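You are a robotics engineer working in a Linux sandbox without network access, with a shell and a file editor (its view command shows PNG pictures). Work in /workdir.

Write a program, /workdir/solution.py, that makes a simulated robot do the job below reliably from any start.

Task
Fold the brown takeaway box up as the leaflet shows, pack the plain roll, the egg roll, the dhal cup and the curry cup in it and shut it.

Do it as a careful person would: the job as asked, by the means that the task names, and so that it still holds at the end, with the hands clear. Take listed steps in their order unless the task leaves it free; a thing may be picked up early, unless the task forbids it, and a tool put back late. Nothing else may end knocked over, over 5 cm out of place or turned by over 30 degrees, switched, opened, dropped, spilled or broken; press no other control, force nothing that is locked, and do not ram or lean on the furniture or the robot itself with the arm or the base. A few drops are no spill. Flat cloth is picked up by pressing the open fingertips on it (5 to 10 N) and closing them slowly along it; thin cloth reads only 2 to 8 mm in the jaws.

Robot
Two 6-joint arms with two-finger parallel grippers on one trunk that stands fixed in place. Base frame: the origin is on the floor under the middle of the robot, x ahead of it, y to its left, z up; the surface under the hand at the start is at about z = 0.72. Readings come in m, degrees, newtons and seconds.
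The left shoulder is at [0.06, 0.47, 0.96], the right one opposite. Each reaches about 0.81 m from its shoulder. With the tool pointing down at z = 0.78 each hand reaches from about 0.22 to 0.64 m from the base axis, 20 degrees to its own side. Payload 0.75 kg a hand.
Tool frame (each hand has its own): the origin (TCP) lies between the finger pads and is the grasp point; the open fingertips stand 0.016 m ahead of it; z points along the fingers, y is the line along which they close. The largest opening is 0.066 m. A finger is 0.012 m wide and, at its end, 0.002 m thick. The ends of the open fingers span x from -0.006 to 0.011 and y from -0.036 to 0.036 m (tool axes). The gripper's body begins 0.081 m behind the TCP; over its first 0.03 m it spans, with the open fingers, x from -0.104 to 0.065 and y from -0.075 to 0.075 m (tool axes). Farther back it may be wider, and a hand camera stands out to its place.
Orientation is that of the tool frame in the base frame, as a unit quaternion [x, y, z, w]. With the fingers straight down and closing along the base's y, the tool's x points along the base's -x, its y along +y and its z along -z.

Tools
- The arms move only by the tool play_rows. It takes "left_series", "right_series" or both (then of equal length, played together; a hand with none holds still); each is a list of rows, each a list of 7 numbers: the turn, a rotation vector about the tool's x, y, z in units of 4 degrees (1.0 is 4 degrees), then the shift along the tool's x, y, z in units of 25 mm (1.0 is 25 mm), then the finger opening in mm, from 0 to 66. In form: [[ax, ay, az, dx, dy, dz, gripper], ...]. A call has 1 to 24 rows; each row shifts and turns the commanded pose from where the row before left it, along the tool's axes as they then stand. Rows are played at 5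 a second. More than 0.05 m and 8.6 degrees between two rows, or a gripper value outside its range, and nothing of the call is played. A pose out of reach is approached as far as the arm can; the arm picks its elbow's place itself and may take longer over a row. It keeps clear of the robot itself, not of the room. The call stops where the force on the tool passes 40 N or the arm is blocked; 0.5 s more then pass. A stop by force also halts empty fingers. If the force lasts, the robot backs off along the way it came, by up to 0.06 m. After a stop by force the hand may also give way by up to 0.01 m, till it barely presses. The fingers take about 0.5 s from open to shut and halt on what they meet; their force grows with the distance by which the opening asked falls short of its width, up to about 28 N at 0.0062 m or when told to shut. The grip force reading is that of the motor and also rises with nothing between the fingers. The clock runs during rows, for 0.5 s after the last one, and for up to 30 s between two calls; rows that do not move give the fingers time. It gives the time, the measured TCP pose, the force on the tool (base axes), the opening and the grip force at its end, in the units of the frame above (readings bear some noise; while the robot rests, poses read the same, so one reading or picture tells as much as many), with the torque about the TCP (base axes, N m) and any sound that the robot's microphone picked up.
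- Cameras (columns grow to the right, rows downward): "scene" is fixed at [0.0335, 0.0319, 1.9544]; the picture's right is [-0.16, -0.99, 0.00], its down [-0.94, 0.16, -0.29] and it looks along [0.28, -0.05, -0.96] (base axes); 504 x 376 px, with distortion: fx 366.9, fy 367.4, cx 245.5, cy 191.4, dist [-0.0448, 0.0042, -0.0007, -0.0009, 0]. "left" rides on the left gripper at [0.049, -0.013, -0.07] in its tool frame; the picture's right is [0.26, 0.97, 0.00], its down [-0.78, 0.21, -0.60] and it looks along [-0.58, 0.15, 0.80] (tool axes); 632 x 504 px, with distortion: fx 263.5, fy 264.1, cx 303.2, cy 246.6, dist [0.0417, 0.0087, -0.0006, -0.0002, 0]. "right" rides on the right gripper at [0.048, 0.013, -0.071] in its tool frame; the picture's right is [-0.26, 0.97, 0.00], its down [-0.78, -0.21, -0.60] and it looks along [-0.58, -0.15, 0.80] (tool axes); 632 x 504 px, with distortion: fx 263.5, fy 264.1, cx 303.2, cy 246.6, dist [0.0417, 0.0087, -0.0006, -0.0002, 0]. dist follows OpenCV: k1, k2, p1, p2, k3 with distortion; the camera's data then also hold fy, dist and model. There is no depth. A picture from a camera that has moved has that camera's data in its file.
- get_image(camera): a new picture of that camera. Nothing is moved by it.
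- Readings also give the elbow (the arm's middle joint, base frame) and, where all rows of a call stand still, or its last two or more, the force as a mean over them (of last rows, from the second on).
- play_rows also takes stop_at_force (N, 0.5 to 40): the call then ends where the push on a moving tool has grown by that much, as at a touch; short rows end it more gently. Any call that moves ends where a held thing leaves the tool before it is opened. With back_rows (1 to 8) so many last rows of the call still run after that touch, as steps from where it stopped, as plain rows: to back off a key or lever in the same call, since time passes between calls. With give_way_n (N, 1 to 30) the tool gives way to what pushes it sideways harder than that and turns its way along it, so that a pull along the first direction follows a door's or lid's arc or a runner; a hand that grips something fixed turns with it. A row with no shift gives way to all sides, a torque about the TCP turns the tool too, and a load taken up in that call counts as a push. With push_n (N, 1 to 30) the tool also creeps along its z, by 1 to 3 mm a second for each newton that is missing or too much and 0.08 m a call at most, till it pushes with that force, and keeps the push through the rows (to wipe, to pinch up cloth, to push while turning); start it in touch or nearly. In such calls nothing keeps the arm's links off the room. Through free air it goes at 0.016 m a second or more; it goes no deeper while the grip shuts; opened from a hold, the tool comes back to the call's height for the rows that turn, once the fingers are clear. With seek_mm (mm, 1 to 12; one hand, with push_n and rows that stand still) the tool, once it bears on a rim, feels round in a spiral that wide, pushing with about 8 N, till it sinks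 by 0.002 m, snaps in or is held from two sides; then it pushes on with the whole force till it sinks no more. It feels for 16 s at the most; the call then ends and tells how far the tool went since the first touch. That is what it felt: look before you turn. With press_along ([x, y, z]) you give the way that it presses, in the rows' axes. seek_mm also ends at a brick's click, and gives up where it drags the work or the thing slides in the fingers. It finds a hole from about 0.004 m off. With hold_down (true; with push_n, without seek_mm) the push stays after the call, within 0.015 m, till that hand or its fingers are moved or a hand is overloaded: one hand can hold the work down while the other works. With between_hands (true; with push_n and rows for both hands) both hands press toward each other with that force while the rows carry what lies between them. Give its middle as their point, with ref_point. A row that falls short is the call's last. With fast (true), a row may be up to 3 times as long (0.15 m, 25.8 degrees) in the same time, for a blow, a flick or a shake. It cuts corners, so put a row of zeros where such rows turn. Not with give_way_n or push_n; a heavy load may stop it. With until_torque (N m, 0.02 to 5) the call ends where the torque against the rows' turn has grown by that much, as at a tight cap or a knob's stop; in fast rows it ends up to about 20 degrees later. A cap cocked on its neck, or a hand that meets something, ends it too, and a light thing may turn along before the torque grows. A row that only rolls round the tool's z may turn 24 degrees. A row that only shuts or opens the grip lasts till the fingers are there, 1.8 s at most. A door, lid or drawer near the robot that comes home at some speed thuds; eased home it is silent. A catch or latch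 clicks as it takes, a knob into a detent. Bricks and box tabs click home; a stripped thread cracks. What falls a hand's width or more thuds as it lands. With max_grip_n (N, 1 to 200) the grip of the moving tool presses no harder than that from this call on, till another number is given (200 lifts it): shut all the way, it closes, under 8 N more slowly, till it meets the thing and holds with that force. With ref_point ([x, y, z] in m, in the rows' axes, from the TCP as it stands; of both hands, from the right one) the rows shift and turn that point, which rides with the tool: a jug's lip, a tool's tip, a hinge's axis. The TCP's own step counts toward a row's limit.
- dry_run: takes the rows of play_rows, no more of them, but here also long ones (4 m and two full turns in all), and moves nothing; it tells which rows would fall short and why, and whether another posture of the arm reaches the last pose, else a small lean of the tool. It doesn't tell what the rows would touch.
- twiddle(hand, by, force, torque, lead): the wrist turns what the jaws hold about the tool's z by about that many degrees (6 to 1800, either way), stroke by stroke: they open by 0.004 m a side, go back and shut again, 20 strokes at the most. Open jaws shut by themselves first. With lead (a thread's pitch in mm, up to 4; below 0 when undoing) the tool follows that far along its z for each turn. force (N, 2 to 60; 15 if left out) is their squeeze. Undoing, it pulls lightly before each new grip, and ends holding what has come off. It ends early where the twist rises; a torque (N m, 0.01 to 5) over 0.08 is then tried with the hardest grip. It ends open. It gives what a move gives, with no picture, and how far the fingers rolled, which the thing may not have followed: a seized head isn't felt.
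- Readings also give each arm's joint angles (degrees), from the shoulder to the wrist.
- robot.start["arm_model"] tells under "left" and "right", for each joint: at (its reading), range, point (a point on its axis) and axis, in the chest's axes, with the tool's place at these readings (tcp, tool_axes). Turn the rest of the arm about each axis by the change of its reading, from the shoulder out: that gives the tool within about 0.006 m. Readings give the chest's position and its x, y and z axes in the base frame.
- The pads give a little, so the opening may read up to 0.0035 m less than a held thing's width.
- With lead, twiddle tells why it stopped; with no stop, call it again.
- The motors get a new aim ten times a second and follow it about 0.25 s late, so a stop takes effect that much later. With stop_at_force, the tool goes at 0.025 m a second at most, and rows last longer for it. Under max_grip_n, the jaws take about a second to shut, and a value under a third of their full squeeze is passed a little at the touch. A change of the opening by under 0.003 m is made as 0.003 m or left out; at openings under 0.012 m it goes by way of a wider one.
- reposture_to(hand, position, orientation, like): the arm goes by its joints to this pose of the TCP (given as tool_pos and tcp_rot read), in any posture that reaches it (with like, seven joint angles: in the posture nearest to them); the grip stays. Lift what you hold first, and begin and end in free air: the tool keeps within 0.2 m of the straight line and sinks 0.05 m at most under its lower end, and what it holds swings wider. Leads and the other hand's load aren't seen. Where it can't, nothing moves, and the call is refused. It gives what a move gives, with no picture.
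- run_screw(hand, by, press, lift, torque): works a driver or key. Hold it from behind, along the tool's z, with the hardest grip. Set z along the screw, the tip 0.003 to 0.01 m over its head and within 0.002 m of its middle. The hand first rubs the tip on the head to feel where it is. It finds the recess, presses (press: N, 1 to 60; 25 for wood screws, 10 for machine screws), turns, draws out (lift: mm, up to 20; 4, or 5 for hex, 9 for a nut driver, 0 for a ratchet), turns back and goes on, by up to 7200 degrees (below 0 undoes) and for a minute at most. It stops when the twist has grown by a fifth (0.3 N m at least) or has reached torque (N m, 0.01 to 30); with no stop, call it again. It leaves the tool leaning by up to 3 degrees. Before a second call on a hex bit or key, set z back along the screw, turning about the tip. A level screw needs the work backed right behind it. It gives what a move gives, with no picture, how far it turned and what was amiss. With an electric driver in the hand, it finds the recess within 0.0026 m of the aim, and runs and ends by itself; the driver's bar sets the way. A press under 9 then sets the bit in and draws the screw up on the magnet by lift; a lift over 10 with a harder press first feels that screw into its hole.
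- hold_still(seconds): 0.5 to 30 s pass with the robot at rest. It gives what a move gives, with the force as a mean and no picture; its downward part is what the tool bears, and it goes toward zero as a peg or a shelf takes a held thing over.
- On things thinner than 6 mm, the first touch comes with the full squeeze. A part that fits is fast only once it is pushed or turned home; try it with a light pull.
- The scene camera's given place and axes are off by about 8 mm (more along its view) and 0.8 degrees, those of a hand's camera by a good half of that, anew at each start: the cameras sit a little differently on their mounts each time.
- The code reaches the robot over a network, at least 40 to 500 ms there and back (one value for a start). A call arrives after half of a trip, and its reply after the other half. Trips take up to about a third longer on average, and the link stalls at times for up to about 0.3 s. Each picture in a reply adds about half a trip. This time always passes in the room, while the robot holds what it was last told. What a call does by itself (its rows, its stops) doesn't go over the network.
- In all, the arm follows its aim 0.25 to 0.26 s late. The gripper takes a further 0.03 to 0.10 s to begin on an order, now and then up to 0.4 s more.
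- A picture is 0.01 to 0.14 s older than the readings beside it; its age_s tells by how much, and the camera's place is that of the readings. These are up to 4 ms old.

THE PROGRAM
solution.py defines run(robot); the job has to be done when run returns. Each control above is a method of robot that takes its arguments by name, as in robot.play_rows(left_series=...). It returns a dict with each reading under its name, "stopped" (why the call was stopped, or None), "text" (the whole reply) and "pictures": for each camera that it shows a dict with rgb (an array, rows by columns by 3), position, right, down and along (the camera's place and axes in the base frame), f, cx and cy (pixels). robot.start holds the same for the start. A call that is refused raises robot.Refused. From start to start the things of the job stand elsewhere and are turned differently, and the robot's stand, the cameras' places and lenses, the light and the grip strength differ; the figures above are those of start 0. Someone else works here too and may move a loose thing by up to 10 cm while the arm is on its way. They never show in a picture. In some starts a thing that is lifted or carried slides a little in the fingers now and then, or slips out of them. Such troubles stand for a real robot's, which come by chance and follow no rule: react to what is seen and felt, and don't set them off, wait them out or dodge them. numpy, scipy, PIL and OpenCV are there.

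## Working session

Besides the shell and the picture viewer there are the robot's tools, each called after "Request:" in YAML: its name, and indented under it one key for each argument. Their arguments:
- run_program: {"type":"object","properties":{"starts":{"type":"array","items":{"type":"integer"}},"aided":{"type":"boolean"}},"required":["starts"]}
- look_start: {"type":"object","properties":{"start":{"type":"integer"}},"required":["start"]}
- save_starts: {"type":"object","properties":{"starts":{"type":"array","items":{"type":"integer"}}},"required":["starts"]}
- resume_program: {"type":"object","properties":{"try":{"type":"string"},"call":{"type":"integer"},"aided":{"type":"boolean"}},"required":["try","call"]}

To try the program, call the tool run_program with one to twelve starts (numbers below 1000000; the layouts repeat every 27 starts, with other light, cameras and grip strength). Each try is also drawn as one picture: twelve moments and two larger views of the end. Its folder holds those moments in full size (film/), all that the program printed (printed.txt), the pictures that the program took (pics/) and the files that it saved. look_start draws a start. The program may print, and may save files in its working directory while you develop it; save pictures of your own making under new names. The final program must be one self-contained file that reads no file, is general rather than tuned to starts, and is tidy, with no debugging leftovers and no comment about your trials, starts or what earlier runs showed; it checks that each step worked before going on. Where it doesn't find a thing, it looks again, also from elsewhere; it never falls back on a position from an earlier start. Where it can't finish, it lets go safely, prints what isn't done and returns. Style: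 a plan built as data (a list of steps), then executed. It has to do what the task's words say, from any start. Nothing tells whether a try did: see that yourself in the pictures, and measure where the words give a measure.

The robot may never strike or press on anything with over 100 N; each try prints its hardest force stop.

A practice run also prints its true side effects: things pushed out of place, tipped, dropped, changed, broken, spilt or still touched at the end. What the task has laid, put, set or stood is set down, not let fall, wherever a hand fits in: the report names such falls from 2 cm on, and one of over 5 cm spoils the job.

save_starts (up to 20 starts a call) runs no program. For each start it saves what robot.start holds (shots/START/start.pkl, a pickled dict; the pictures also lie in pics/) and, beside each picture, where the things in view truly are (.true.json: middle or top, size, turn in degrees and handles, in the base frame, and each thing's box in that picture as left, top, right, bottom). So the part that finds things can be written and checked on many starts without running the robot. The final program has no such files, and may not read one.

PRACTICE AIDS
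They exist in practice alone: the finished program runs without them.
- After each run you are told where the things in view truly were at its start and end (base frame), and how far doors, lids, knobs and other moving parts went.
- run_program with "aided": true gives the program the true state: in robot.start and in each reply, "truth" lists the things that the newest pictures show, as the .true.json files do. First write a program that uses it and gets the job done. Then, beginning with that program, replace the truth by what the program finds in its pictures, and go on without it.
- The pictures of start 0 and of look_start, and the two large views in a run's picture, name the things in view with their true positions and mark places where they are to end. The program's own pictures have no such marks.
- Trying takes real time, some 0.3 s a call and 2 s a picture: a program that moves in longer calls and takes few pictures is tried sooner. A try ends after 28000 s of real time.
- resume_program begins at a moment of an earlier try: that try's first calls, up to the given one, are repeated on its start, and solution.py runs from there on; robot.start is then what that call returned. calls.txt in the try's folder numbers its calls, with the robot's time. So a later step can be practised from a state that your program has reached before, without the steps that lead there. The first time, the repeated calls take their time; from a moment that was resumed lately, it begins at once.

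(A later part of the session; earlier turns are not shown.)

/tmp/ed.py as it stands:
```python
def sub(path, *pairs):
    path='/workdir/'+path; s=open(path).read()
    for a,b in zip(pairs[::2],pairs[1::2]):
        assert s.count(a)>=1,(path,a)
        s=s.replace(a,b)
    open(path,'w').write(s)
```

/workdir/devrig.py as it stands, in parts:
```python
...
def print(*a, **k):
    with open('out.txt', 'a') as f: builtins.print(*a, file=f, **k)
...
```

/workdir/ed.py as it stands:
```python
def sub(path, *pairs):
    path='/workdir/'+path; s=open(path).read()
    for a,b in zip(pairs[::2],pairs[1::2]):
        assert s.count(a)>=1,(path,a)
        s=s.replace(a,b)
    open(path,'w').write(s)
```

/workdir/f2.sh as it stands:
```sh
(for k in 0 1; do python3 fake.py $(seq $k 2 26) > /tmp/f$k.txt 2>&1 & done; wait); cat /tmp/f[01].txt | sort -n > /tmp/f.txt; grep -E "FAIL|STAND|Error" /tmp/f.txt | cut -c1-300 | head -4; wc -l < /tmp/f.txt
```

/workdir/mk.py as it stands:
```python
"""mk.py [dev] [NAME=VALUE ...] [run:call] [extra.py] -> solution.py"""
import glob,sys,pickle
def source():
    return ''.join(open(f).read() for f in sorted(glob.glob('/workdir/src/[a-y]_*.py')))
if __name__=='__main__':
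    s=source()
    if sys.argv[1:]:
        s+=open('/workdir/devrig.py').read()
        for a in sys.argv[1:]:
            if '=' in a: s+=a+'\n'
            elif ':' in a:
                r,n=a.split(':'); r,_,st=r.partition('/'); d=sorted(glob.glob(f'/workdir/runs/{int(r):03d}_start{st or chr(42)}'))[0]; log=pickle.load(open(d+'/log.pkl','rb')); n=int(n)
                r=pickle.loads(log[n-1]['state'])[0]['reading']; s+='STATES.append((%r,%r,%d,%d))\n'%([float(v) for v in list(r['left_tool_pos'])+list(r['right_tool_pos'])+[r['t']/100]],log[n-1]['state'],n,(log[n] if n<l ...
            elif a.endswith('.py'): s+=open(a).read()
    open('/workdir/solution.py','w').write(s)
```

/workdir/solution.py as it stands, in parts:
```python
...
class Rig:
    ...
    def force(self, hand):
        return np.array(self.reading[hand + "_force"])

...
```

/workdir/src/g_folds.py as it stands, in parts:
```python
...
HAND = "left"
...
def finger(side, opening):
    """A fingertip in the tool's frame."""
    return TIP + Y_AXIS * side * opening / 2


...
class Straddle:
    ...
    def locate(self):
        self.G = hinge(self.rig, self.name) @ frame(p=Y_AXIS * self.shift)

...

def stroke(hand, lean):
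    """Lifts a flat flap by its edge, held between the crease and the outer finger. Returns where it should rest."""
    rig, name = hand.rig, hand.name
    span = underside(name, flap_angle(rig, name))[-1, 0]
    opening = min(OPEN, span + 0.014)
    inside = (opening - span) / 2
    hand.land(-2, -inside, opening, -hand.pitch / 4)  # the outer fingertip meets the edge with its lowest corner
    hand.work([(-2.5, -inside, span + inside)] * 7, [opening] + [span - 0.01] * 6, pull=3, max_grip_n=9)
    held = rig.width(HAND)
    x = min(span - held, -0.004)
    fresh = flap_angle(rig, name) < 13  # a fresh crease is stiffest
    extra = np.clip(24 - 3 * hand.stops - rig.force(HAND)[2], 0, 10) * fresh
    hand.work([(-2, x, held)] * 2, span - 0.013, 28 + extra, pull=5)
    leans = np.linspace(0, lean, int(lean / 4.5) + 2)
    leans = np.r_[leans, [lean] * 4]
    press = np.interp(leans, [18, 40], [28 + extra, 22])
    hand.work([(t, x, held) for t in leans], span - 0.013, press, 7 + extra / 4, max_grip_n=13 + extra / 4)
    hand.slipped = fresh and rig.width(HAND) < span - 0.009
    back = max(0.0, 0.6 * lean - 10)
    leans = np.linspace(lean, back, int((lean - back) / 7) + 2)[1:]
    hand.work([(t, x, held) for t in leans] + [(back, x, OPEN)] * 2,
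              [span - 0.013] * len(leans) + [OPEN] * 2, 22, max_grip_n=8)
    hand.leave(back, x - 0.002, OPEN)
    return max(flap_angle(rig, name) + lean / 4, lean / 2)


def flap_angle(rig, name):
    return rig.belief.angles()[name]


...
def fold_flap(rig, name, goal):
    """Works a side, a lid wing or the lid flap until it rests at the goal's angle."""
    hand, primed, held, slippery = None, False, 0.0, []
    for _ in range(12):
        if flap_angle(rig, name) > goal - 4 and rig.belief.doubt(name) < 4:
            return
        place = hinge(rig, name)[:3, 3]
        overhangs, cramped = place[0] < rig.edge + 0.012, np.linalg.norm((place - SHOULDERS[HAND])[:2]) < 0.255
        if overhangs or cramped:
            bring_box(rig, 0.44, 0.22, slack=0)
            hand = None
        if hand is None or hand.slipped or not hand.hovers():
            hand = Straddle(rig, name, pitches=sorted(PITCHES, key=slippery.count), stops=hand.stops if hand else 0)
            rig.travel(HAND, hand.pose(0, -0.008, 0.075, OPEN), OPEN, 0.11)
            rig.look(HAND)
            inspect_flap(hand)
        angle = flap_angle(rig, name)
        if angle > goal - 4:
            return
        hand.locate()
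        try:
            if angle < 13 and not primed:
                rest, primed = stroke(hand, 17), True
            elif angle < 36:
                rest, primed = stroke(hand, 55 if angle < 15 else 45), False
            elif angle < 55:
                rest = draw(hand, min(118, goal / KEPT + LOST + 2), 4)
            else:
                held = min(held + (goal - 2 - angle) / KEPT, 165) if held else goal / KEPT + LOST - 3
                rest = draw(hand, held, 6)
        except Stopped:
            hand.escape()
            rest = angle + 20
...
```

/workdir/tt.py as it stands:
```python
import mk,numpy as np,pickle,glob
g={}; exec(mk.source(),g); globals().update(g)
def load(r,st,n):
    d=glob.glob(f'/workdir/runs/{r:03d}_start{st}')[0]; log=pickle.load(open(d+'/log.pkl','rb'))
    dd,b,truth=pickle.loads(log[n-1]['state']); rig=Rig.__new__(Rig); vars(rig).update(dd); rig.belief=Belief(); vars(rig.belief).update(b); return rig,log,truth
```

```bash
cd /workdir && cat > a_.py <<'EOF'
from ed import sub
sub("src/g_folds.py",
"""def stroke(hand, lean):
    \"\"\"Lifts a flat flap by its edge, held between the crease and the outer finger. Returns where it should rest.\"\"\"
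""",
"""def stroke(hand, lean, harder):
    \"\"\"Lifts a flat flap by its edge, held between the crease and the outer finger. Returns where it should rest.\"\"\"
""",
"""    extra = np.clip(24 - 3 * hand.stops - rig.force(HAND)[2], 0, 10) * fresh
""",
"""    extra = np.clip(24 + harder / 2 - 3 * hand.stops - rig.force(HAND)[2], 0, 10) * fresh
    squeeze = extra / 4 + harder * fresh
""",
"""press, 7 + extra / 4, max_grip_n=13 + extra / 4)
""",
"""press, 7 + extra / 4, max_grip_n=13 + squeeze)
""",
"""    for _ in range(12):
        if flap_angle(rig, name) > goal - 4 and""",
"""    for _ in range(16):
        if flap_angle(rig, name) > goal - 4 and""",
"""        angle = flap_angle(rig, name)
        if angle > goal - 4:
            return
        hand.locate()
""",
"""        angle, harder = flap_angle(rig, name), (0, 3, 6)[len(slippery) % 3]
        if angle > goal - 4:
            return
        hand.locate()
""",
"stroke(hand, 17)", "stroke(hand, 17, harder)",
"stroke(hand, 55 if angle < 15 else 45)", "stroke(hand, 55 if angle < 15 else 45, harder)")
EOF
python3 a_.py && cat x_wing.py && python3 mk.py dev TRIES=1 090/55:42 LAST=4 && tail -3 solution.py | cut -c1-100
```

```text
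def test(rig):
    PLAN[0][1](rig, *PLAN[0][2:])
/workdir/runs/090_start55 ',42,1))
TRIES=1
STATES.append(([0.3402, 0.5691, 1.0005, 0.3266, -0.5769, 0.993, 0.978],b'\x80\x04\x95\xbfV\x00\x00\x
LAST=4
```

Request:
resume_program:
  try: "090_start55"
  call: 42
  aided: true

```text
start 55: the program ran to its end; ended at 388 s after 119 calls; force stops 0; side effects: none; picture: runs/091_start55/film.png
truly, at the start (base frame, m): brown takeaway box middle [0.39, 0.238, 0.721], turned 34.0 degrees; plain roll middle [0.454, -0.042, 0.733], turned -96.0 degrees; brown takeaway box inside top [0.389, 0.239, 0.723], turned 34.0 degrees; egg roll middle [0.567, -0.149, 0.733], turned -89.0 degrees; dhal cup middle [0.319, -0.037, 0.734], turned -106.0 degrees; curry cup middle [0.285, -0.127, 0.734], turned -118.0 degrees; brown takeaway box back wall middle [0.33, 0.328, 0.721], turned to -0.0 degrees (shut 90.0, open 0.0); brown takeaway box front wall middle [0.45, 0.148, 0.721], turned to -0.0 degrees (shut 90.0, open 0.0); brown takeaway box right side middle [0.493, 0.306, 0.721], turned to -0.0 degrees (shut 90.0, open 0.0); brown takeaway box left side middle [0.288, 0.17, 0.721], turned to 0.0 degrees (shut 90.0, open 0.0); brown takeaway box wall top middle [0.467, 0.123, 0.721], turned to -0.0 degrees (shut 90.0, open 0.0); brown takeaway box right back ear middle [0.433, 0.396, 0.721], turned to 0.0 degrees (shut 90.0, open 0.0); brown takeaway box left back ear middle [0.228, 0.259, 0.721], turned to 0.0 degrees (shut 90.0, open 0.0); brown takeaway box right front ear middle [0.552, 0.217, 0.721], turned to -0.0 degrees (shut 90.0, open 0.0); brown takeaway box left front ear middle [0.348, 0.08, 0.721], turned to -0.0 degrees (shut 90.0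, open 0.0); brown takeaway box inner wall middle [0.483, 0.099, 0.721], turned to -0.0 degrees (shut 90.0, open 0.0)
truly, at the end (base frame, m): brown takeaway box middle [0.422, 0.236, 0.722], turned -1.0 degrees; plain roll middle [0.454, -0.042, 0.733], turned -96.0 degrees; brown takeaway box inside top [0.422, 0.238, 0.723], turned -1.0 degrees; egg roll middle [0.567, -0.149, 0.733], turned -89.0 degrees; dhal cup middle [0.319, -0.037, 0.734], turned -106.0 degrees; curry cup middle [0.285, -0.127, 0.734], turned -118.0 degrees; brown takeaway box left side middle [0.322, 0.239, 0.748], turned to 80.8 degrees (shut 90.0, open 0.0); brown takeaway box left back ear middle [0.324, 0.346, 0.748], turned to -0.0 degrees (shut 90.0, open 0.0); brown takeaway box left front ear middle [0.319, 0.131, 0.748], turned to -0.0 degrees (shut 90.0, open 0.0); brown takeaway box back wall middle [0.425, 0.344, 0.722], turned to -0.0 degrees (shut 90.0, open 0.0); brown takeaway box front wall middle [0.42, 0.128, 0.722], turned to 0.0 degrees (shut 90.0, open 0.0); brown takeaway box wall top middle [0.419, 0.098, 0.722], turned to 0.1 degrees (shut 90.0, open 0.0); brown takeaway box right side middle [0.523, 0.234, 0.748], turned to 81.6 degrees (shut 90.0, open 0.0); brown takeaway box inner wall middle [0.418, 0.069, 0.722], turned to 0.0 degrees (shut 90.0, open 0.0); brown takeaway box right back ear middle [0.526, 0.341, 0.748], turned to -1.0 degrees (shut 90.0, open 0.0); brown takeaway box left lid wing middle [0.315, 0.454, 0.722], turned to 0.0 degrees (shut 90.0, open 0.0)
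truly, parts that move: brown takeaway box back wall turns from 90 (shut) to 0 (open) degrees: -0 at the start, -0.2 to -0 on the way, -0 at the end; brown takeaway box front wall turns from 90 (shut) to 0 (open) degrees: -0 at the start, -0 to 0.3 on the way, 0 at the end; brown takeaway box right side turns from 90 (shut) to 0 (open) degrees: -0 at the start, -0 to 140.9 on the way, 81.6 at the end; brown takeaway box left side turns from 90 (shut) to 0 (open) degrees: 0 at the start, 0 to 139.6 on the way, 80.8 at the end; brown takeaway box wall top turns from 90 (shut) to 0 (open) degrees: -0 at the start, -0 to 0.1 on the way, 0.1 at the end; brown takeaway box right back ear turns from 90 (shut) to 0 (open) degrees: 0 at the start, -14.5 to 0 on the way, -1 at the end; brown takeaway box left back ear turns from 90 (shut) to 0 (open) degrees: 0 at the start, -10.3 to 0 on the way, -0 at the end; brown takeaway box right front ear turns from 90 (shut) to 0 (open) degrees: -0 at the start, -14.5 to -0 on the way, -1 at the end
```

```bash
cd /workdir; grep -E "work<stroke|^==" runs/091_start55/out.txt | cut -c1-130; python3 - <<'EOF'
import pickle
log=pickle.load(open('/workdir/runs/091_start55/log.pkl','rb'))
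print([(k+1,round(float(e['kw']['max_grip_n']),1)) for k,e in enumerate(log) if e.get('tag')=='work<stroke' and e['kw'].get('max_grip_n',0)>10])
EOF
```

```text
== 1 fold a side up (after #42, 0s)
#47 work<stroke l 120,-2,0 e0,-2,0 F6,-4,21 w58.0/8 |
#48 work<stroke l 120,-2,0 e-1,-2,0 F8,-7,18 w58.0/7 |
#49 work<stroke l 107,0,7 e-12,0,-3 F5,-3,19 w40.8/0 | box=384,232,35
#50 work<stroke l 121,-1,2 e-4,-1,0 F-6,3,22 w66.0/0 |
#59 work<stroke l 120,4,0 e0,0,-1 F6,-4,19 w58.8/7 |
#60 work<stroke l 120,4,0 e-1,0,-1 F9,-5,21 w58.8/8 |
#61 work<stroke l 107,5,8 e-12,2,-2 F7,-2,22 w49.6/15 | box=371,221,37 RS=16
#62 work<stroke l 117,3,1 e-7,-1,-1 F-6,4,24 w66.0/0 | RS=0
#71 work<stroke l 121,3,0 e1,-1,-1 F6,-6,19 w59.2/7 |
#72 work<stroke l 120,3,1 e-1,0,0 F8,-7,20 w59.2/7 | RS=3
#73 work<stroke l 98,5,23 e-9,1,-3 F4,5,28 w48.8/14 | box=360,212,39 RS=56
#74 work<stroke l 116,4,15 e-5,0,-1 F-2,1,12 w64.8/0 | box=360,215,37 RS=25
#79 work<stroke l 117,4,1 e-1,1,0 F4,-4,21 w50.8/8 |
#80 work<stroke l 117,4,1 e-1,1,0 F7,-4,17 w50.8/7 |
#81 work<stroke l 102,5,18 e-8,2,-2 F4,-1,24 w40.8/11 | box=353,210,38 RS=76
#82 work<stroke l 119,6,12 e-5,2,0 F-3,4,20 w65.2/0 | RS=37
== 2 set the blank square (after #111, 236s)
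== 3 fold the right side up (after #118, 256s)
== 4 fold the left side up (after #118, 256s)
#124 work<stroke l -119,0,0 e1,0,0 F-5,1,27 w60.0/7 |
#125 work<stroke l -118,-1,1 e1,-1,0 F-6,1,25 w60.0/7 |
#126 work<stroke l -116,0,10 e2,0,0 F-14,1,30 w58.8/11 | LS=21
#127 work<stroke l -123,1,2 e0,1,0 F5,-5,8 w66.0/0 | box=419,235,0 LS=6
#132 work<stroke l -118,1,0 e2,1,0 F-6,1,24 w58.8/7 |
#133 work<stroke l -118,0,1 e3,0,0 F-6,1,24 w58.8/8 |
#134 work<stroke l -105,2,25 e3,2,-1 F-12,1,26 w48.8/12 | box=423,235,-1 LS=63
#135 work<stroke l -121,3,15 e0,3,1 F3,-3,11 w64.8/0 | LS=30
#140 work<stroke l -109,-2,1 e8,-2,1 F2,-3,22 w39.2/6 | LS=45
#141 work<stroke l -107,-1,1 e5,-1,0 F-3,-1,22 w35.6/5 | LS=51
#142 work<stroke l -100,0,14 e6,0,-2 F-12,0,30 w29.6/0 | LS=100
#143 work<stroke l -121,-1,11 e3,-1,0 F6,-4,11 w65.6/0 | LS=51
== end (after #161, 427s) RS=82 LS=81 RFE=-1 LFE=-0 RBE=-1 LBE=-0 FW=0 WT=0 IW=0 BW=-0 lid=-0 RLW=0 LLW=0 LF=0
[(49, 13.7), (61, 17.6), (73, 17.6), (81, 13.0), (126, 13.0), (134, 13.0), (142, 13.0)]
```

```bash
cd /workdir && grep -n -B3 -A4 -E "force on|40 N|passed" runs/090_start71/out.txt runs/090_start73/out.txt | cut -c1-200; grep -h ">>" runs/090_start*/out.txt | sed -E 's/^#[0-9]+ //; s/ [lr] -?[0-9]+,.*>>/ >>/; s/[0-9]+/N/g' | sort | uniq -c | sort -rn | head -20; cat src/i_pack.py
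```

```text
runs/090_start71/out.txt-55-#52 touch_down<land l 122,0,0 e2,0,-1 F6,-2,15 w62.7/1 |
runs/090_start71/out.txt-56-#53 work<stroke l 113,1,0 e-3,1,-1 F6,-1,16 w48.6/6 | box=402,209,-2
runs/090_start71/out.txt-57-#54 work<stroke l 113,0,0 e-3,0,-1 F9,-1,18 w48.4/9 |
runs/090_start71/out.txt:58:#55 work<stroke l 98,-2,14 e0,0,0 F-1,1,2 w33.8/0 | box=394,208,-1 RS=89 >> stopped in row 16 (left hand): the force on the tool passed its limit at 40 N (the readings are 
runs/090_start71/out.txt-59-#56 escape<fold_flap l 100,3,6 e-2,3,-1 F-6,2,2 w40.0/0 | box=387,212,-2 RS=48
runs/090_start71/out.txt-60-#57 escape<fold_flap l 115,2,8 e-3,2,-1 F-7,4,3 w65.8/0 |
runs/090_start71/out.txt-61-#58 escape<fold_flap l 117,1,70 e-1,1,-1 F-9,5,1 w65.8/0 |
runs/090_start71/out.txt-62-#59 LOOK l m1.00 at 394,209,-3 err 6,-3,-0.5 RS=47(47)
--
runs/090_start73/out.txt-98-#93 touch_down<land l 128,2,2 e4,-1,0 F3,-1,13 w65.6/0 |
runs/090_start73/out.txt-99-#94 work<stroke l 119,4,1 e-2,0,0 F8,-2,15 w53.0/7 | box=402,314,2
runs/090_start73/out.txt-100-#95 work<stroke l 118,4,1 e-1,0,0 F12,-1,26 w52.8/7 |
runs/090_start73/out.txt:101:#96 work<stroke l 105,1,20 e0,0,0 F0,0,1 w50.4/14 | box=395,311,4 RS=45 >> stopped in row 13 (left hand): the force on the tool passed its limit at 40 N (the readings are 
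runs/090_start73/out.txt-102-#97 escape<fold_flap l 110,7,9 e-1,3,-1 F-5,2,2 w56.3/0 | box=392,316,3 RS=18
runs/090_start73/out.txt-103-#98 escape<fold_flap l 116,4,9 e-4,1,-1 F-3,0,1 w66.0/0 |
runs/090_start73/out.txt-104-#99 escape<fold_flap l 117,5,71 e-3,2,-1 F-1,0,-4 w66.0/0 |
runs/090_start73/out.txt-105-#100 LOOK l m0.96 at 391,319,3 err -1,3,-0.4 RS=18(18)
     17 work<draw >> stopped in row N (left hand): the held thing left the tool; the commanded pose is now the measured one
     12 work<squeeze_front >> heard: click, click
      5 work<squeeze_front >> stopped in row N (left hand): the held thing left the tool; the commanded pose is now the measured one
      2 work<stroke >> stopped in row N (left hand): the force on the tool passed its limit at N N (the readings are from after the


# ---------------------------------------------------------------- moving the box

def food_rim(name, T):
    """Points round a thing's outline."""
    size = (ROLL if "roll" in name else CUP) / 2
    a = np.radians(np.arange(0, 360, 15))
    ring = np.c_[np.cos(a), np.sin(a), 0 * a]
    return apply(T, (np.clip(1.3 * ring, -1, 1) if "roll" in name else ring) * size)


def in_box(rig, point):
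    x, y, _ = apply(inverse(rig.belief.box()), point)
    return abs(x) < HALF_WIDTH and abs(y) < HALF_DEPTH


def good_place(rig, x, y, front):
    """A square place for the box at that x and y, but safely on the table and at least `front` from the food."""
    x = max(x, rig.edge + 0.118)
    rims = [food_rim(name, T) for name, T in rig.food.items() if not in_box(rig, T[:3, 3])]
    y = max([y] + [py + front for rim in rims for px, py, _ in rim if abs(px - x) < 0.11])
    return on_table(x, y, 0, TABLE + CARD / 2)


def bring_box(rig, x=0.415, y=0.24, front=0.21, slack=1.0):
    """Slides the box to a good place by one of its upright walls."""
    target = good_place(rig, x, y, front)
    off = gap(target, rig.belief.box()) + (0, 0.0045, 0, 0, 0, 0)
    sides = [name for name in ("left side", "right side") if flap_angle(rig, name) > 60]
    walls = ["front wall"] if locked(rig) else sides
    if not walls or np.abs(off[[0, 1, 5]] / (0.016, 0.02, 0.1)).max() < slack:
        return

    def grasp(box, name, side, pitch, height=0.0):
        wall = inverse(rig.belief.box()) @ hinge(rig, name)
        out = np.interp(height, [0, 0.012], [0.02, 0.04]) / np.tan(np.radians(flap_angle(rig, name)))
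        middle = (out - 0.0033 * locked(rig), 0, 0.032 + height)
        return box @ wall @ tip_at(turn(X_AXIS, pitch) @ tool_axes(-UP, side * X_AXIS), middle)

    options = [(name, side, pitch) for pitch in (0, 15, -15) for name in walls for side in (1, -1)]
    ends = rig.belief.box(), target
    hold = rig.choose(HAND, options, lambda hold: [grasp(box, *hold, height) for box in ends for height in (0.05, 0)])
    rig.travel(HAND, grasp(rig.belief.box(), *hold, 0.05), 0.04, 0.18 if flap_angle(rig, "back wall") > 20 else 0.11)
    rig.look(HAND)
    box = rig.belief.box()
    rig.play(HAND, [grasp(box, *hold, height) for height in (0.04, 0.025, 0.012, 0.004, 0)], 0.036)
    rig.trim(HAND)
    rig.play(HAND, [grasp(box, *hold)] * 4, 0, max_grip_n=200)
    if not 0.001 < rig.width(HAND) < 0.014:
        raise Trouble("the wall is not in the fingers")
    rig.play(HAND, [grasp(T, *hold) for T in line(box, target, 0.012, 3.0)] + [grasp(target, *hold)] * 2, 0)
    rig.belief.place_box(on_table(*target[:2, 3], yaw_of(target)), 0.005, 2)
    rig.play(HAND, [grasp(target, *hold, height) for height in (0, 0, 0, 0.012, 0.03, 0.055)],
             [0.012, 0.025, 0.03, 0.036, 0.045, OPEN])
    rig.review()
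    if np.abs(gap(target, rig.belief.box())[[0, 1, 5]] / (0.03, 0.03, 0.2)).max() > 1:
        raise Trouble("the box has not come along")


# ---------------------------------------------------------------- packing

PLACES = {"plain roll": (0.052, 0.002), "egg roll": (-0.052, 0.002), "dhal cup": (0, -0.025), "curry cup": (0, 0.035)}
GENTLE_GRIP, HOVER, FOUND = 4.0, 0.068, 0.31
PALM = list(product((-0.104, 0.065), (-0.075, 0.075), [-0.081]))  # corners of the gripper's body
STAND = 0.19  # how far ahead the robot's own stand reaches


def other(hand):
    return HANDS[hand == HANDS[0]]


def width_of(name):
    return (ROLL if "roll" in name else CUP)[0]


def holding(name, spin, pitch, lean, along):
    """The tool's frame in that of a thing that it holds."""
    height, depth = (0.0135, 0.005) if "roll" in name else (0.025, 0.012)
    axes = turn(UP, spin) @ turn(Y_AXIS, lean) @ pointing(Y_AXIS, 90 - pitch)
    return tip_at(axes, (0, along, height + 0.0002 * abs(lean)), TIP - UP * depth)


def clearance(rig, name, points):
    """How far points stand from the other food and from the box's walls."""
    gaps = [0.05]
    for neighbour, T in rig.food.items():
        if neighbour != name:
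            x, y, z = np.abs(apply(inverse(T), points)).T
            aside = np.hypot(x, np.maximum(y - 0.042 * ("roll" in neighbour), 0)) - width_of(neighbour) / 2
            gaps += list(np.maximum(aside, z - CUP[2]))
    x, y, z = np.abs(apply(inverse(rig.belief.box()), points)).T
    return min(gaps + list(np.maximum(np.abs(np.maximum(x - HALF_WIDTH, y - HALF_DEPTH + 0.003)) - 0.003, z - WALL)))


def finger_room(rig, name, T):
    """The clearance of the fingers round a thing, with the tool at this pose."""
    fingers = [TIP + (x * (0.005 + 0.2 * up), side * (width_of(name) / 2 + 0.005 + 0.42 * up), -up)
               for x in (-1, 1) for side in (-1, 1) for up in (0, 0.015, 0.04)]
    return clearance(rig, name, apply(T, fingers))


def skew(name, way):
    """By how many degrees the fingers close askew on a roll."""
    return abs((way[0] + 90) % 180 - 90) * ("roll" in name)


def holds(rig, name, neat):
    """The ways to take a thing, or only those neat enough for the box; the upright and roomy ones first."""
    def cost(way):
        room = finger_room(rig, name, rig.food[name] @ holding(name, *way))
        return np.abs(way) @ (0, 1, 2, 3000) + 2 * skew(name, way) + 40 * (way[1] > 36) - 5000 * min(room, 0.005)

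    pitches = (0, 8, -8, 15, -15) + (() if neat else (22, 29, 36, 42))
    if "cup" in name:
        return sorted(product(range(0, 360, 15), pitches, [0], [0]), key=cost)
    if neat:
        return sorted(product((0, 180), pitches, (0, 5, -5), [0]), key=cost)
    spins = [spin + askew for spin in (0, 180) for askew in (0, 12, -12, 24, -24)]
    return sorted(product(spins, pitches, (0, 5, -5, 10, -10, 14, -14), (0, 0.015, -0.015)), key=cost)


def reaches(rig, hand, *poses):
    if min(apply(T, PALM)[:, 0].min() for T in poses) < STAND:
        return False
    return rig.posture(hand, [raised(T, height) for T in poses for height in (0, HOVER)])[1] > 3.5


def into_box(rig, name):
    """The left hand, its way to take a thing and the thing's frame in the box, or None where it can't."""
    for way in holds(rig, name, neat=True):
        T = holding(name, *way)
        if reaches(rig, HAND, rig.food[name] @ T):
            for spin in (0, 180) if "roll" in name else (120, 60, -120, -60):
                place = on_table(*PLACES[name], spin - way[0], CARD / 2)
                if reaches(rig, HAND, rig.food[name] @ T, rig.belief.box() @ place @ T):
                    return HAND, way, place, True
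    return None


def into_reach(rig, name):
    """A hand, its way to take a thing, and a free place from which the left hand can then take it."""
    here, box = rig.food[name], rig.belief.box()
    places = [on_table(x, y, yaw, TABLE) for x in np.arange(rig.edge + 0.04, 0.56, 0.02)
              for y in np.arange(-0.1, box[1, 3] - HALF_DEPTH - 0.02, 0.02) for yaw in range(0, 360, 30)
              if np.linalg.norm((x, y) - SHOULDERS[HAND][:2]) < 0.585]
    places = [T for T in places
              if food_rim(name, T)[:, 0].min() > rig.edge + 0.015 and clearance(rig, name, food_rim(name, T)) > 0.012]
    places.sort(key=lambda T: np.linalg.norm(gap(here, T) * (1, 1, 0, 0, 0, 0.03)))
    for way in holds(rig, name, neat=False):
        hold = holding(name, *way)
        for hand in HANDS:
            if reaches(rig, hand, here @ hold):
                for T in places:
                    roomy = reaches(rig, hand, T @ hold) and finger_room(rig, name, T @ hold) > 0.004
                    if roomy and reaches(rig, hand, here @ hold, T @ hold):
                        return hand, way, T, False
    raise Trouble(f"no hand reaches the {name}")


def see_food(rig, camera, picture, name, centre, reach, most=FOUND):
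    """Notes where a picture shows a thing, and tells whether it does."""
    T, misfit = find_food(picture, rig.eye(camera, picture), name, centre, reach, rig.belief.box())
    known = rig.food.pop(name, T)
    if "cup" in name or T[:3, 0] @ known[:3, 0] < 0:
        T = T @ frame(turn(UP, yaw_of(known) - yaw_of(T) if "cup" in name else 180))
    if misfit < most:
        rig.food[name] = T
    return misfit < most


def seek_food(rig, names, first=0):
    """Looks for things through the hands' cameras, from one place after another. Returns those still missing."""
    middle = rig.belief.box()[:2, 3]
    views = [("right", (0.45, -0.06), 0.34), (HAND, (0.45, 0.04), 0.3), (HAND, (0.32, 0.08), 0.26),
             (HAND, middle, 0.25), (HAND, (0.56, 0.1), 0.25), (HAND, middle + (0.1, 0), 0.34),
             ("right", (0.34, -0.06), 0.25), ("right", (0.56, -0.06), 0.25), ("right", (0.45, -0.18), 0.25)]
    for hand, place, distance in views[first:] + views[:first]:
        way = np.r_[place - SHOULDERS[hand][:2], 0]
        rig.park(other(hand))
        rig.view(hand, np.r_[place, TABLE], [(way, elevation, distance) for elevation in (95, 85, 75, 65, 55, 45)])
        picture = rig.picture(hand)
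        names = [name for name in names if not see_food(rig, hand, picture, name, (0.45, 0.1), 0.32)]
        if not names:
            break
    rig.park("right")
    return names


def take(rig, hand, name, way):
    """Looks at a thing from above and closes the fingers round it. Tells whether it lay as expected and is held."""
    hold, expected = holding(name, *way), rig.food[name]
    rig.travel(hand, raised(expected @ hold, HOVER), OPEN, 0.12)
    if not see_food(rig, hand, rig.picture(hand), name, expected[:2, 3], 0.11):
        return False
    if np.abs(gap(expected, rig.food[name]) / (0.02, 0.02, 1, 1, 1, 0.2)).max() > 1:
        return False
    spare = (0.01 if in_box(rig, expected[:3, 3]) else 0.016) + 0.0005 * skew(name, way)
    T, opening = rig.food[name] @ hold, min(width_of(name) + spare, OPEN)
    rig.play(hand, [raised(T, height) for height in (0.055, 0.042, 0.032, 0.026)], opening)
    rig.trim(hand)
    rig.play(hand, [raised(T, height) for height in (0.018, 0.01, 0.004, 0)], opening)
    rig.grip(hand, 0, 8, max_grip_n=GENTLE_GRIP)
    if not grips(rig, hand, name):
        release(rig, hand, name, T)
    return grips(rig, hand, name)


def grips(rig, hand, name):
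    return rig.opening[hand] == 0 and abs(rig.width(hand) - width_of(name)) < 0.012


def lower(rig, hand, T):
    rig.play(hand, [raised(T, height) for height in (HOVER, 0.055, 0.042, 0.034)], carrying=True)
    rig.trim(hand)
    rig.play(hand, [raised(T, height) for height in (0.027, 0.02, 0.013, 0.007, 0.003, 0, -0.001)], carrying=True)


def release(rig, hand, name, T):
    opening = min(max(width_of(name), rig.width(hand) + 0.002) + 0.007, OPEN)
    up = [raised(T, height) for height in (0, 0, 0, 0.004, 0.012, 0.025, 0.045, HOVER, HOVER)]
    rig.play(hand, up, [opening] * 7 + [OPEN] * 2)


def picture_past(rig, name, way):
    """A picture of the left hand's camera in which the thing that it holds counts as hidden."""
    picture, T = rig.picture(HAND), inverse(holding(name, *way) @ rig.belief.mounts[HAND])
    rims = np.vstack([food_rim(name, T @ frame(p=UP * height)) for height in (0.005, CUP[2])])
    hull = cv2.convexHull(np.round(picture.project(rims)).astype(np.int32))
    picture.hide(cv2.fillConvexPoly(np.zeros(picture.grey.shape, np.uint8), hull, 1))
    return picture


def carry(rig, hand, name, way, place, boxed):
    """Moves a thing to a place, given in the box's frame if it is to be boxed. If that fails, it is put back."""
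    def goal():
        return rig.belief.box() @ place if boxed else place

    rig.park(other(hand))
    if not take(rig, hand, name, way):
        return
    hold = holding(name, *way)
    origin = rig.food[name] @ hold
    try:
        rig.play(hand, [raised(origin, height) for height in (0.004, 0.012, 0.025, 0.04, 0.055, HOVER)], carrying=True)
        if boxed:
            middle = rig.belief.box() @ on_table(0, 0, yaw_of(place))
            rig.travel(hand, raised(middle @ hold, 0.11), clear=HOVER, carrying=True)
            rig.belief.unsettle(0.003, 1)
            rig.look(hand, picture=picture_past(rig, name, way))
        rig.travel(hand, raised(goal() @ hold, HOVER), clear=HOVER, carrying=True)
        lower(rig, hand, goal() @ hold)
    except Trouble:
        rig.grip(hand, 0, 5)
        if not grips(rig, hand, name):  # it has slipped out of the fingers
            rig.go(hand, raised(rig.aimed(hand), 0.04), OPEN)
            del rig.food[name]
            return
        rig.travel(hand, raised(origin, HOVER), clear=HOVER + 0.015)
        lower(rig, hand, origin)
        release(rig, hand, name, origin)
        raise
    rig.food[name] = goal()
    release(rig, hand, name, goal() @ hold)
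    see_food(rig, hand, rig.picture(hand), name, goal()[:2, 3], 0.04, FOUND + 0.08)


def packed(rig, name):
    off = gap(rig.belief.box() @ on_table(*PLACES[name], 0), rig.food[name])
    return abs(off[0]) < 0.009 and abs(off[1]) < 0.012 and ("cup" in name or abs(np.sin(off[5])) < 0.15)


def pack(rig, name):
    """Puts a thing in its place in the box, by way of a place on the table where the left hand does not reach it."""
    for attempt in range(8):
        if name not in rig.food and seek_food(rig, [name], attempt // 3):
            raise Trouble(f"the {name} is nowhere to be seen")
        if packed(rig, name):
            return
        hand, way, place, boxed = into_box(rig, name) or into_reach(rig, name)
        carry(rig, hand, name, way, place, boxed)
    raise Trouble(f"the {name} does not lie in its place")
```

```bash
cd /workdir && python3 mk.py && bash f2.sh && awk 'length>120' solution.py | wc -l && python3 mk.py dev TRIES=3 && tail -1 solution.py
```

```text
27
0
TRIES=3
```

Request:
run_program:
  starts: [51,72,75,76,77,78,79,80,81,83,84,85]
  aided: true

```text
start 51: the program ran to its end; ended at 1733 s after 745 calls; force stops 0; side effects: none; picture: runs/092_start51/film.png
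truly, at the start (base frame, m): brown takeaway box middle [0.436, 0.309, 0.721], turned -18.0 degrees; plain roll middle [0.583, 0.122, 0.733], turned -89.0 degrees; brown takeaway box inside top [0.436, 0.311, 0.723], turned -18.0 degrees; egg roll middle [0.538, 0.034, 0.733], turned -108.0 degrees; dhal cup middle [0.327, 0.014, 0.734], turned 168.0 degrees; curry cup middle [0.401, 0.029, 0.734], turned -173.0 degrees; brown takeaway box back wall middle [0.47, 0.412, 0.721], turned to -0.0 degrees (shut 90.0, open 0.0); brown takeaway box inner wall middle [0.383, 0.15, 0.721], turned to -0.0 degrees (shut 90.0, open 0.0); folded orange t-shirt middle [0.519, -0.222, 0.749], turned -89.0 degrees; brown takeaway box left back ear middle [0.353, 0.45, 0.721], turned to 0.0 degrees (shut 90.0, open 0.0); brown takeaway box left side middle [0.319, 0.348, 0.721], turned to 0.0 degrees (shut 90.0, open 0.0); brown takeaway box wall top middle [0.392, 0.178, 0.721], turned to -0.0 degrees (shut 90.0, open 0.0); folded orange t-shirt middle [0.526, -0.219, 0.729], turned -91.0 degrees; brown takeaway box right back ear middle [0.586, 0.372, 0.721], turned to 0.0 degrees (shut 90.0, open 0.0); brown takeaway box right side middle [0.553, 0.27, 0.721], turned to 0.0 degrees (shut 90.0, open 0.0); brown takeaway box lid middle [0.503, 0.51, 0.721], turned to 0.0 degrees (shut 90.0, open 0.0)
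truly, at the end (base frame, m): brown takeaway box middle [0.459, 0.149, 0.721], turned -7.0 degrees; plain roll middle [0.524, 0.129, 0.736], turned -10.0 degrees; brown takeaway box inside top [0.459, 0.15, 0.723], turned -7.0 degrees; egg roll middle [0.409, 0.139, 0.736], turned -7.0 degrees; dhal cup middle [0.459, 0.118, 0.737], turned 44.0 degrees; curry cup middle [0.465, 0.183, 0.737], turned -119.0 degrees; brown takeaway box wall top middle [0.45, 0.071, 0.775], turned to 82.0 degrees (shut 90.0, open 0.0); brown takeaway box left front ear middle [0.383, 0.079, 0.748], turned to 89.6 degrees (shut 90.0, open 0.0); brown takeaway box inner wall middle [0.45, 0.074, 0.749], turned to 97.1 degrees (shut 90.0, open 0.0); brown takeaway box front wall middle [0.449, 0.067, 0.748], turned to 89.5 degrees (shut 90.0, open 0.0); brown takeaway box left side middle [0.363, 0.16, 0.748], turned to 89.6 degrees (shut 90.0, open 0.0); brown takeaway box lid flap middle [0.466, 0.209, 0.93], turned to -5.8 degrees (shut 90.0, open 0.0); brown takeaway box left lid wing middle [0.376, 0.228, 0.833], turned to 91.9 degrees (shut 90.0, open 0.0); brown takeaway box lid middle [0.469, 0.238, 0.836], turned to 56.0 degrees (shut 90.0, open 0.0); brown takeaway box right side middle [0.555, 0.138, 0.748], turned to 89.5 degrees (shut 90.0, open 0.0); brown takeaway box right lid wing middle [0.559, 0.207, 0.833], turned to 88.1 degrees (shut 90.0, open 0.0)
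truly, parts that move: brown takeaway box back wall turns from 90 (shut) to 0 (open) degrees: -0 at the start, -2 to 90.5 on the way, 60.9 at the end; brown takeaway box inner wall turns from 90 (shut) to 0 (open) degrees: -0 at the start, -0 to 108.5 on the way, 97.1 at the end; brown takeaway box left back ear turns from 90 (shut) to 0 (open) degrees: 0 at the start, -11.6 to 145.5 on the way, 87.1 at the end; brown takeaway box left side turns from 90 (shut) to 0 (open) degrees: 0 at the start, 0 to 140.2 on the way, 89.6 at the end; brown takeaway box wall top turns from 90 (shut) to 0 (open) degrees: -0 at the start, -0 to 98.2 on the way, 82 at the end; brown takeaway box right back ear turns from 90 (shut) to 0 (open) degrees: 0 at the start, -7.6 to 152.4 on the way, 88.5 at the end; brown takeaway box right side turns from 90 (shut) to 0 (open) degrees: 0 at the start, 0 to 138.3 on the way, 89.5 at the end; brown takeaway box lid turns from 90 (shut) to 0 (open) degrees: 0 at the start, -0.8 to 93.6 on the way, 56 at the end

start 72: the program ran to its end; ended at 1662 s after 698 calls; force stops 2, the hardest at 44 N; side effects: none; picture: runs/092_start72/film.png
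truly, at the start (base frame, m): brown takeaway box middle [0.466, 0.272, 0.721], turned 16.0 degrees; plain roll middle [0.497, 0.009, 0.733], turned -98.0 degrees; brown takeaway box inside top [0.466, 0.273, 0.723], turned 16.0 degrees; egg roll middle [0.552, -0.072, 0.733], turned -79.0 degrees; dhal cup middle [0.319, -0.092, 0.734], turned 85.0 degrees; curry cup middle [0.349, 0.039, 0.734], turned -31.0 degrees; brown takeaway box left side middle [0.348, 0.238, 0.721], turned to 0.0 degrees (shut 90.0, open 0.0); brown takeaway box left back ear middle [0.319, 0.342, 0.721], turned to 0.0 degrees (shut 90.0, open 0.0); brown takeaway box back wall middle [0.437, 0.376, 0.721], turned to -0.0 degrees (shut 90.0, open 0.0); brown takeaway box left front ear middle [0.377, 0.135, 0.721], turned to -0.0 degrees (shut 90.0, open 0.0); brown takeaway box left lid wing middle [0.3, 0.447, 0.721], turned to 0.0 degrees (shut 90.0, open 0.0); brown takeaway box front wall middle [0.496, 0.167, 0.721], turned to -0.0 degrees (shut 90.0, open 0.0); brown takeaway box wall top middle [0.504, 0.139, 0.721], turned to -0.0 degrees (shut 90.0, open 0.0); brown takeaway box lid middle [0.409, 0.475, 0.721], turned to 0.0 degrees (shut 90.0, open 0.0); brown takeaway box inner wall middle [0.512, 0.11, 0.721], turned to -0.0 degrees (shut 90.0, open 0.0); brown takeaway box right side middle [0.585, 0.305, 0.721], turned to 0.0 degrees (shut 90.0, open 0.0)
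truly, at the end (base frame, m): blue tub lid middle [0.395, 0.71, 0.736], turned 0.0 degrees; peg holder middle [0.202, 0.735, 0.729], turned -90.0 degrees; folded orange t-shirt middle [0.469, -0.322, 0.749], turned -89.0 degrees; folded orange t-shirt middle [0.476, -0.319, 0.729], turned -91.0 degrees; brown takeaway box back wall middle [0.413, 0.246, 0.748], turned to 87.8 degrees (shut 90.0, open 0.0)
truly, parts that move: brown takeaway box left side turns from 90 (shut) to 0 (open) degrees: 0 at the start, 0 to 143.2 on the way, 89.7 at the end; brown takeaway box left back ear turns from 90 (shut) to 0 (open) degrees: 0 at the start, -18.8 to 147.5 on the way, 89.8 at the end; brown takeaway box back wall turns from 90 (shut) to 0 (open) degrees: -0 at the start, -2 to 90.5 on the way, 87.8 at the end; brown takeaway box left front ear turns from 90 (shut) to 0 (open) degrees: -0 at the start, -18.8 to 152 on the way, 89.6 at the end; brown takeaway box left lid wing turns from 90 (shut) to 0 (open) degrees: 0 at the start, 0 to 163.6 on the way, 95.2 at the end; brown takeaway box front wall turns from 90 (shut) to 0 (open) degrees: -0 at the start, -0 to 90.6 on the way, 89.5 at the end; brown takeaway box wall top turns from 90 (shut) to 0 (open) degrees: -0 at the start, -0 to 97.8 on the way, 81.3 at the end; brown takeaway box lid turns from 90 (shut) to 0 (open) degrees: 0 at the start, -1 to 94.7 on the way, 94.7 at the end

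start 75: the program ran to its end; ended at 1552 s after 688 calls; force stops 0; side effects: none; picture: runs/092_start75/film.png
truly, at the start (base frame, m): brown takeaway box middle [0.401, 0.282, 0.721], turned -1.0 degrees; plain roll middle [0.555, 0.045, 0.733], turned 78.0 degrees; brown takeaway box inside top [0.401, 0.284, 0.723], turned -1.0 degrees; egg roll middle [0.574, -0.026, 0.733], turned -89.0 degrees; dhal cup middle [0.281, 0.044, 0.734], turned 83.0 degrees; curry cup middle [0.39, -0.028, 0.734], turned 170.0 degrees; brown takeaway box left side middle [0.278, 0.284, 0.721], turned to 0.0 degrees (shut 90.0, open 0.0); brown takeaway box back wall middle [0.403, 0.39, 0.721], turned to -0.0 degrees (shut 90.0, open 0.0); brown takeaway box front wall middle [0.4, 0.174, 0.721], turned to -0.0 degrees (shut 90.0, open 0.0); brown takeaway box wall top middle [0.399, 0.144, 0.721], turned to -0.0 degrees (shut 90.0, open 0.0); brown takeaway box left back ear middle [0.28, 0.391, 0.721], turned to 0.0 degrees (shut 90.0, open 0.0); brown takeaway box left front ear middle [0.277, 0.176, 0.721], turned to -0.0 degrees (shut 90.0, open 0.0); brown takeaway box right side middle [0.524, 0.28, 0.721], turned to 0.0 degrees (shut 90.0, open 0.0); brown takeaway box inner wall middle [0.399, 0.114, 0.721], turned to -0.0 degrees (shut 90.0, open 0.0); brown takeaway box right back ear middle [0.526, 0.388, 0.721], turned to 0.0 degrees (shut 90.0, open 0.0); brown takeaway box right front ear middle [0.523, 0.173, 0.721], turned to -0.0 degrees (shut 90.0, open 0.0)
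truly, at the end (base frame, m): brown takeaway box middle [0.417, 0.281, 0.721], turned 0.0 degrees; plain roll middle [0.467, 0.287, 0.736], turned -180.0 degrees; brown takeaway box inside top [0.417, 0.283, 0.723], turned 0.0 degrees; egg roll middle [0.365, 0.288, 0.736], turned 0.0 degrees; dhal cup middle [0.281, 0.044, 0.734], turned 83.0 degrees; curry cup middle [0.39, -0.028, 0.734], turned 170.0 degrees; brown takeaway box lid flap middle [0.417, 0.535, 0.859], turned to 51.7 degrees (shut 90.0, open 0.0); brown takeaway box left lid wing middle [0.327, 0.461, 0.813], turned to 94.6 degrees (shut 90.0, open 0.0); brown takeaway box lid middle [0.417, 0.47, 0.794], turned to -0.6 degrees (shut 90.0, open 0.0); brown takeaway box right lid wing middle [0.508, 0.461, 0.813], turned to 94.3 degrees (shut 90.0, open 0.0); blue tub lid middle [0.395, 0.76, 0.736], turned 0.0 degrees; brown takeaway box left back ear middle [0.35, 0.361, 0.749], turned to 86.8 degrees (shut 90.0, open 0.0); yellow day tag middle [0.202, 0.743, 0.748], turned -90.0 degrees; brown takeaway box back wall middle [0.417, 0.385, 0.737], turned to 34.6 degrees (shut 90.0, open 0.0); brown takeaway box right back ear middle [0.485, 0.36, 0.749], turned to 89.7 degrees (shut 90.0, open 0.0); peg holder middle [0.202, 0.785, 0.729], turned -90.0 degrees
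truly, parts that move: brown takeaway box left side turns from 90 (shut) to 0 (open) degrees: 0 at the start, 0 to 140.5 on the way, 88.7 at the end; brown takeaway box back wall turns from 90 (shut) to 0 (open) degrees: -0 at the start, -1.9 to 83.2 on the way, 34.6 at the end; brown takeaway box front wall turns from 90 (shut) to 0 (open) degrees: -0 at the start, -0 to 90.6 on the way, 89.5 at the end; brown takeaway box wall top turns from 90 (shut) to 0 (open) degrees: -0 at the start, -0 to 97.4 on the way, 81.6 at the end; brown takeaway box left back ear turns from 90 (shut) to 0 (open) degrees: 0 at the start, -12.1 to 147.6 on the way, 86.8 at the end; brown takeaway box left front ear turns from 90 (shut) to 0 (open) degrees: -0 at the start, -12.1 to 151.7 on the way, 89.7 at the end; brown takeaway box right side turns from 90 (shut) to 0 (open) degrees: 0 at the start, 0 to 139.5 on the way, 88.8 at the end; brown takeaway box inner wall turns from 90 (shut) to 0 (open) degrees: -0 at the start, -0 to 108.9 on the way, 97.6 at the end

start 76: the program ran to its end; ended at 1613 s after 681 calls; force stops 0; side effects: none; picture: runs/092_start76/film.png
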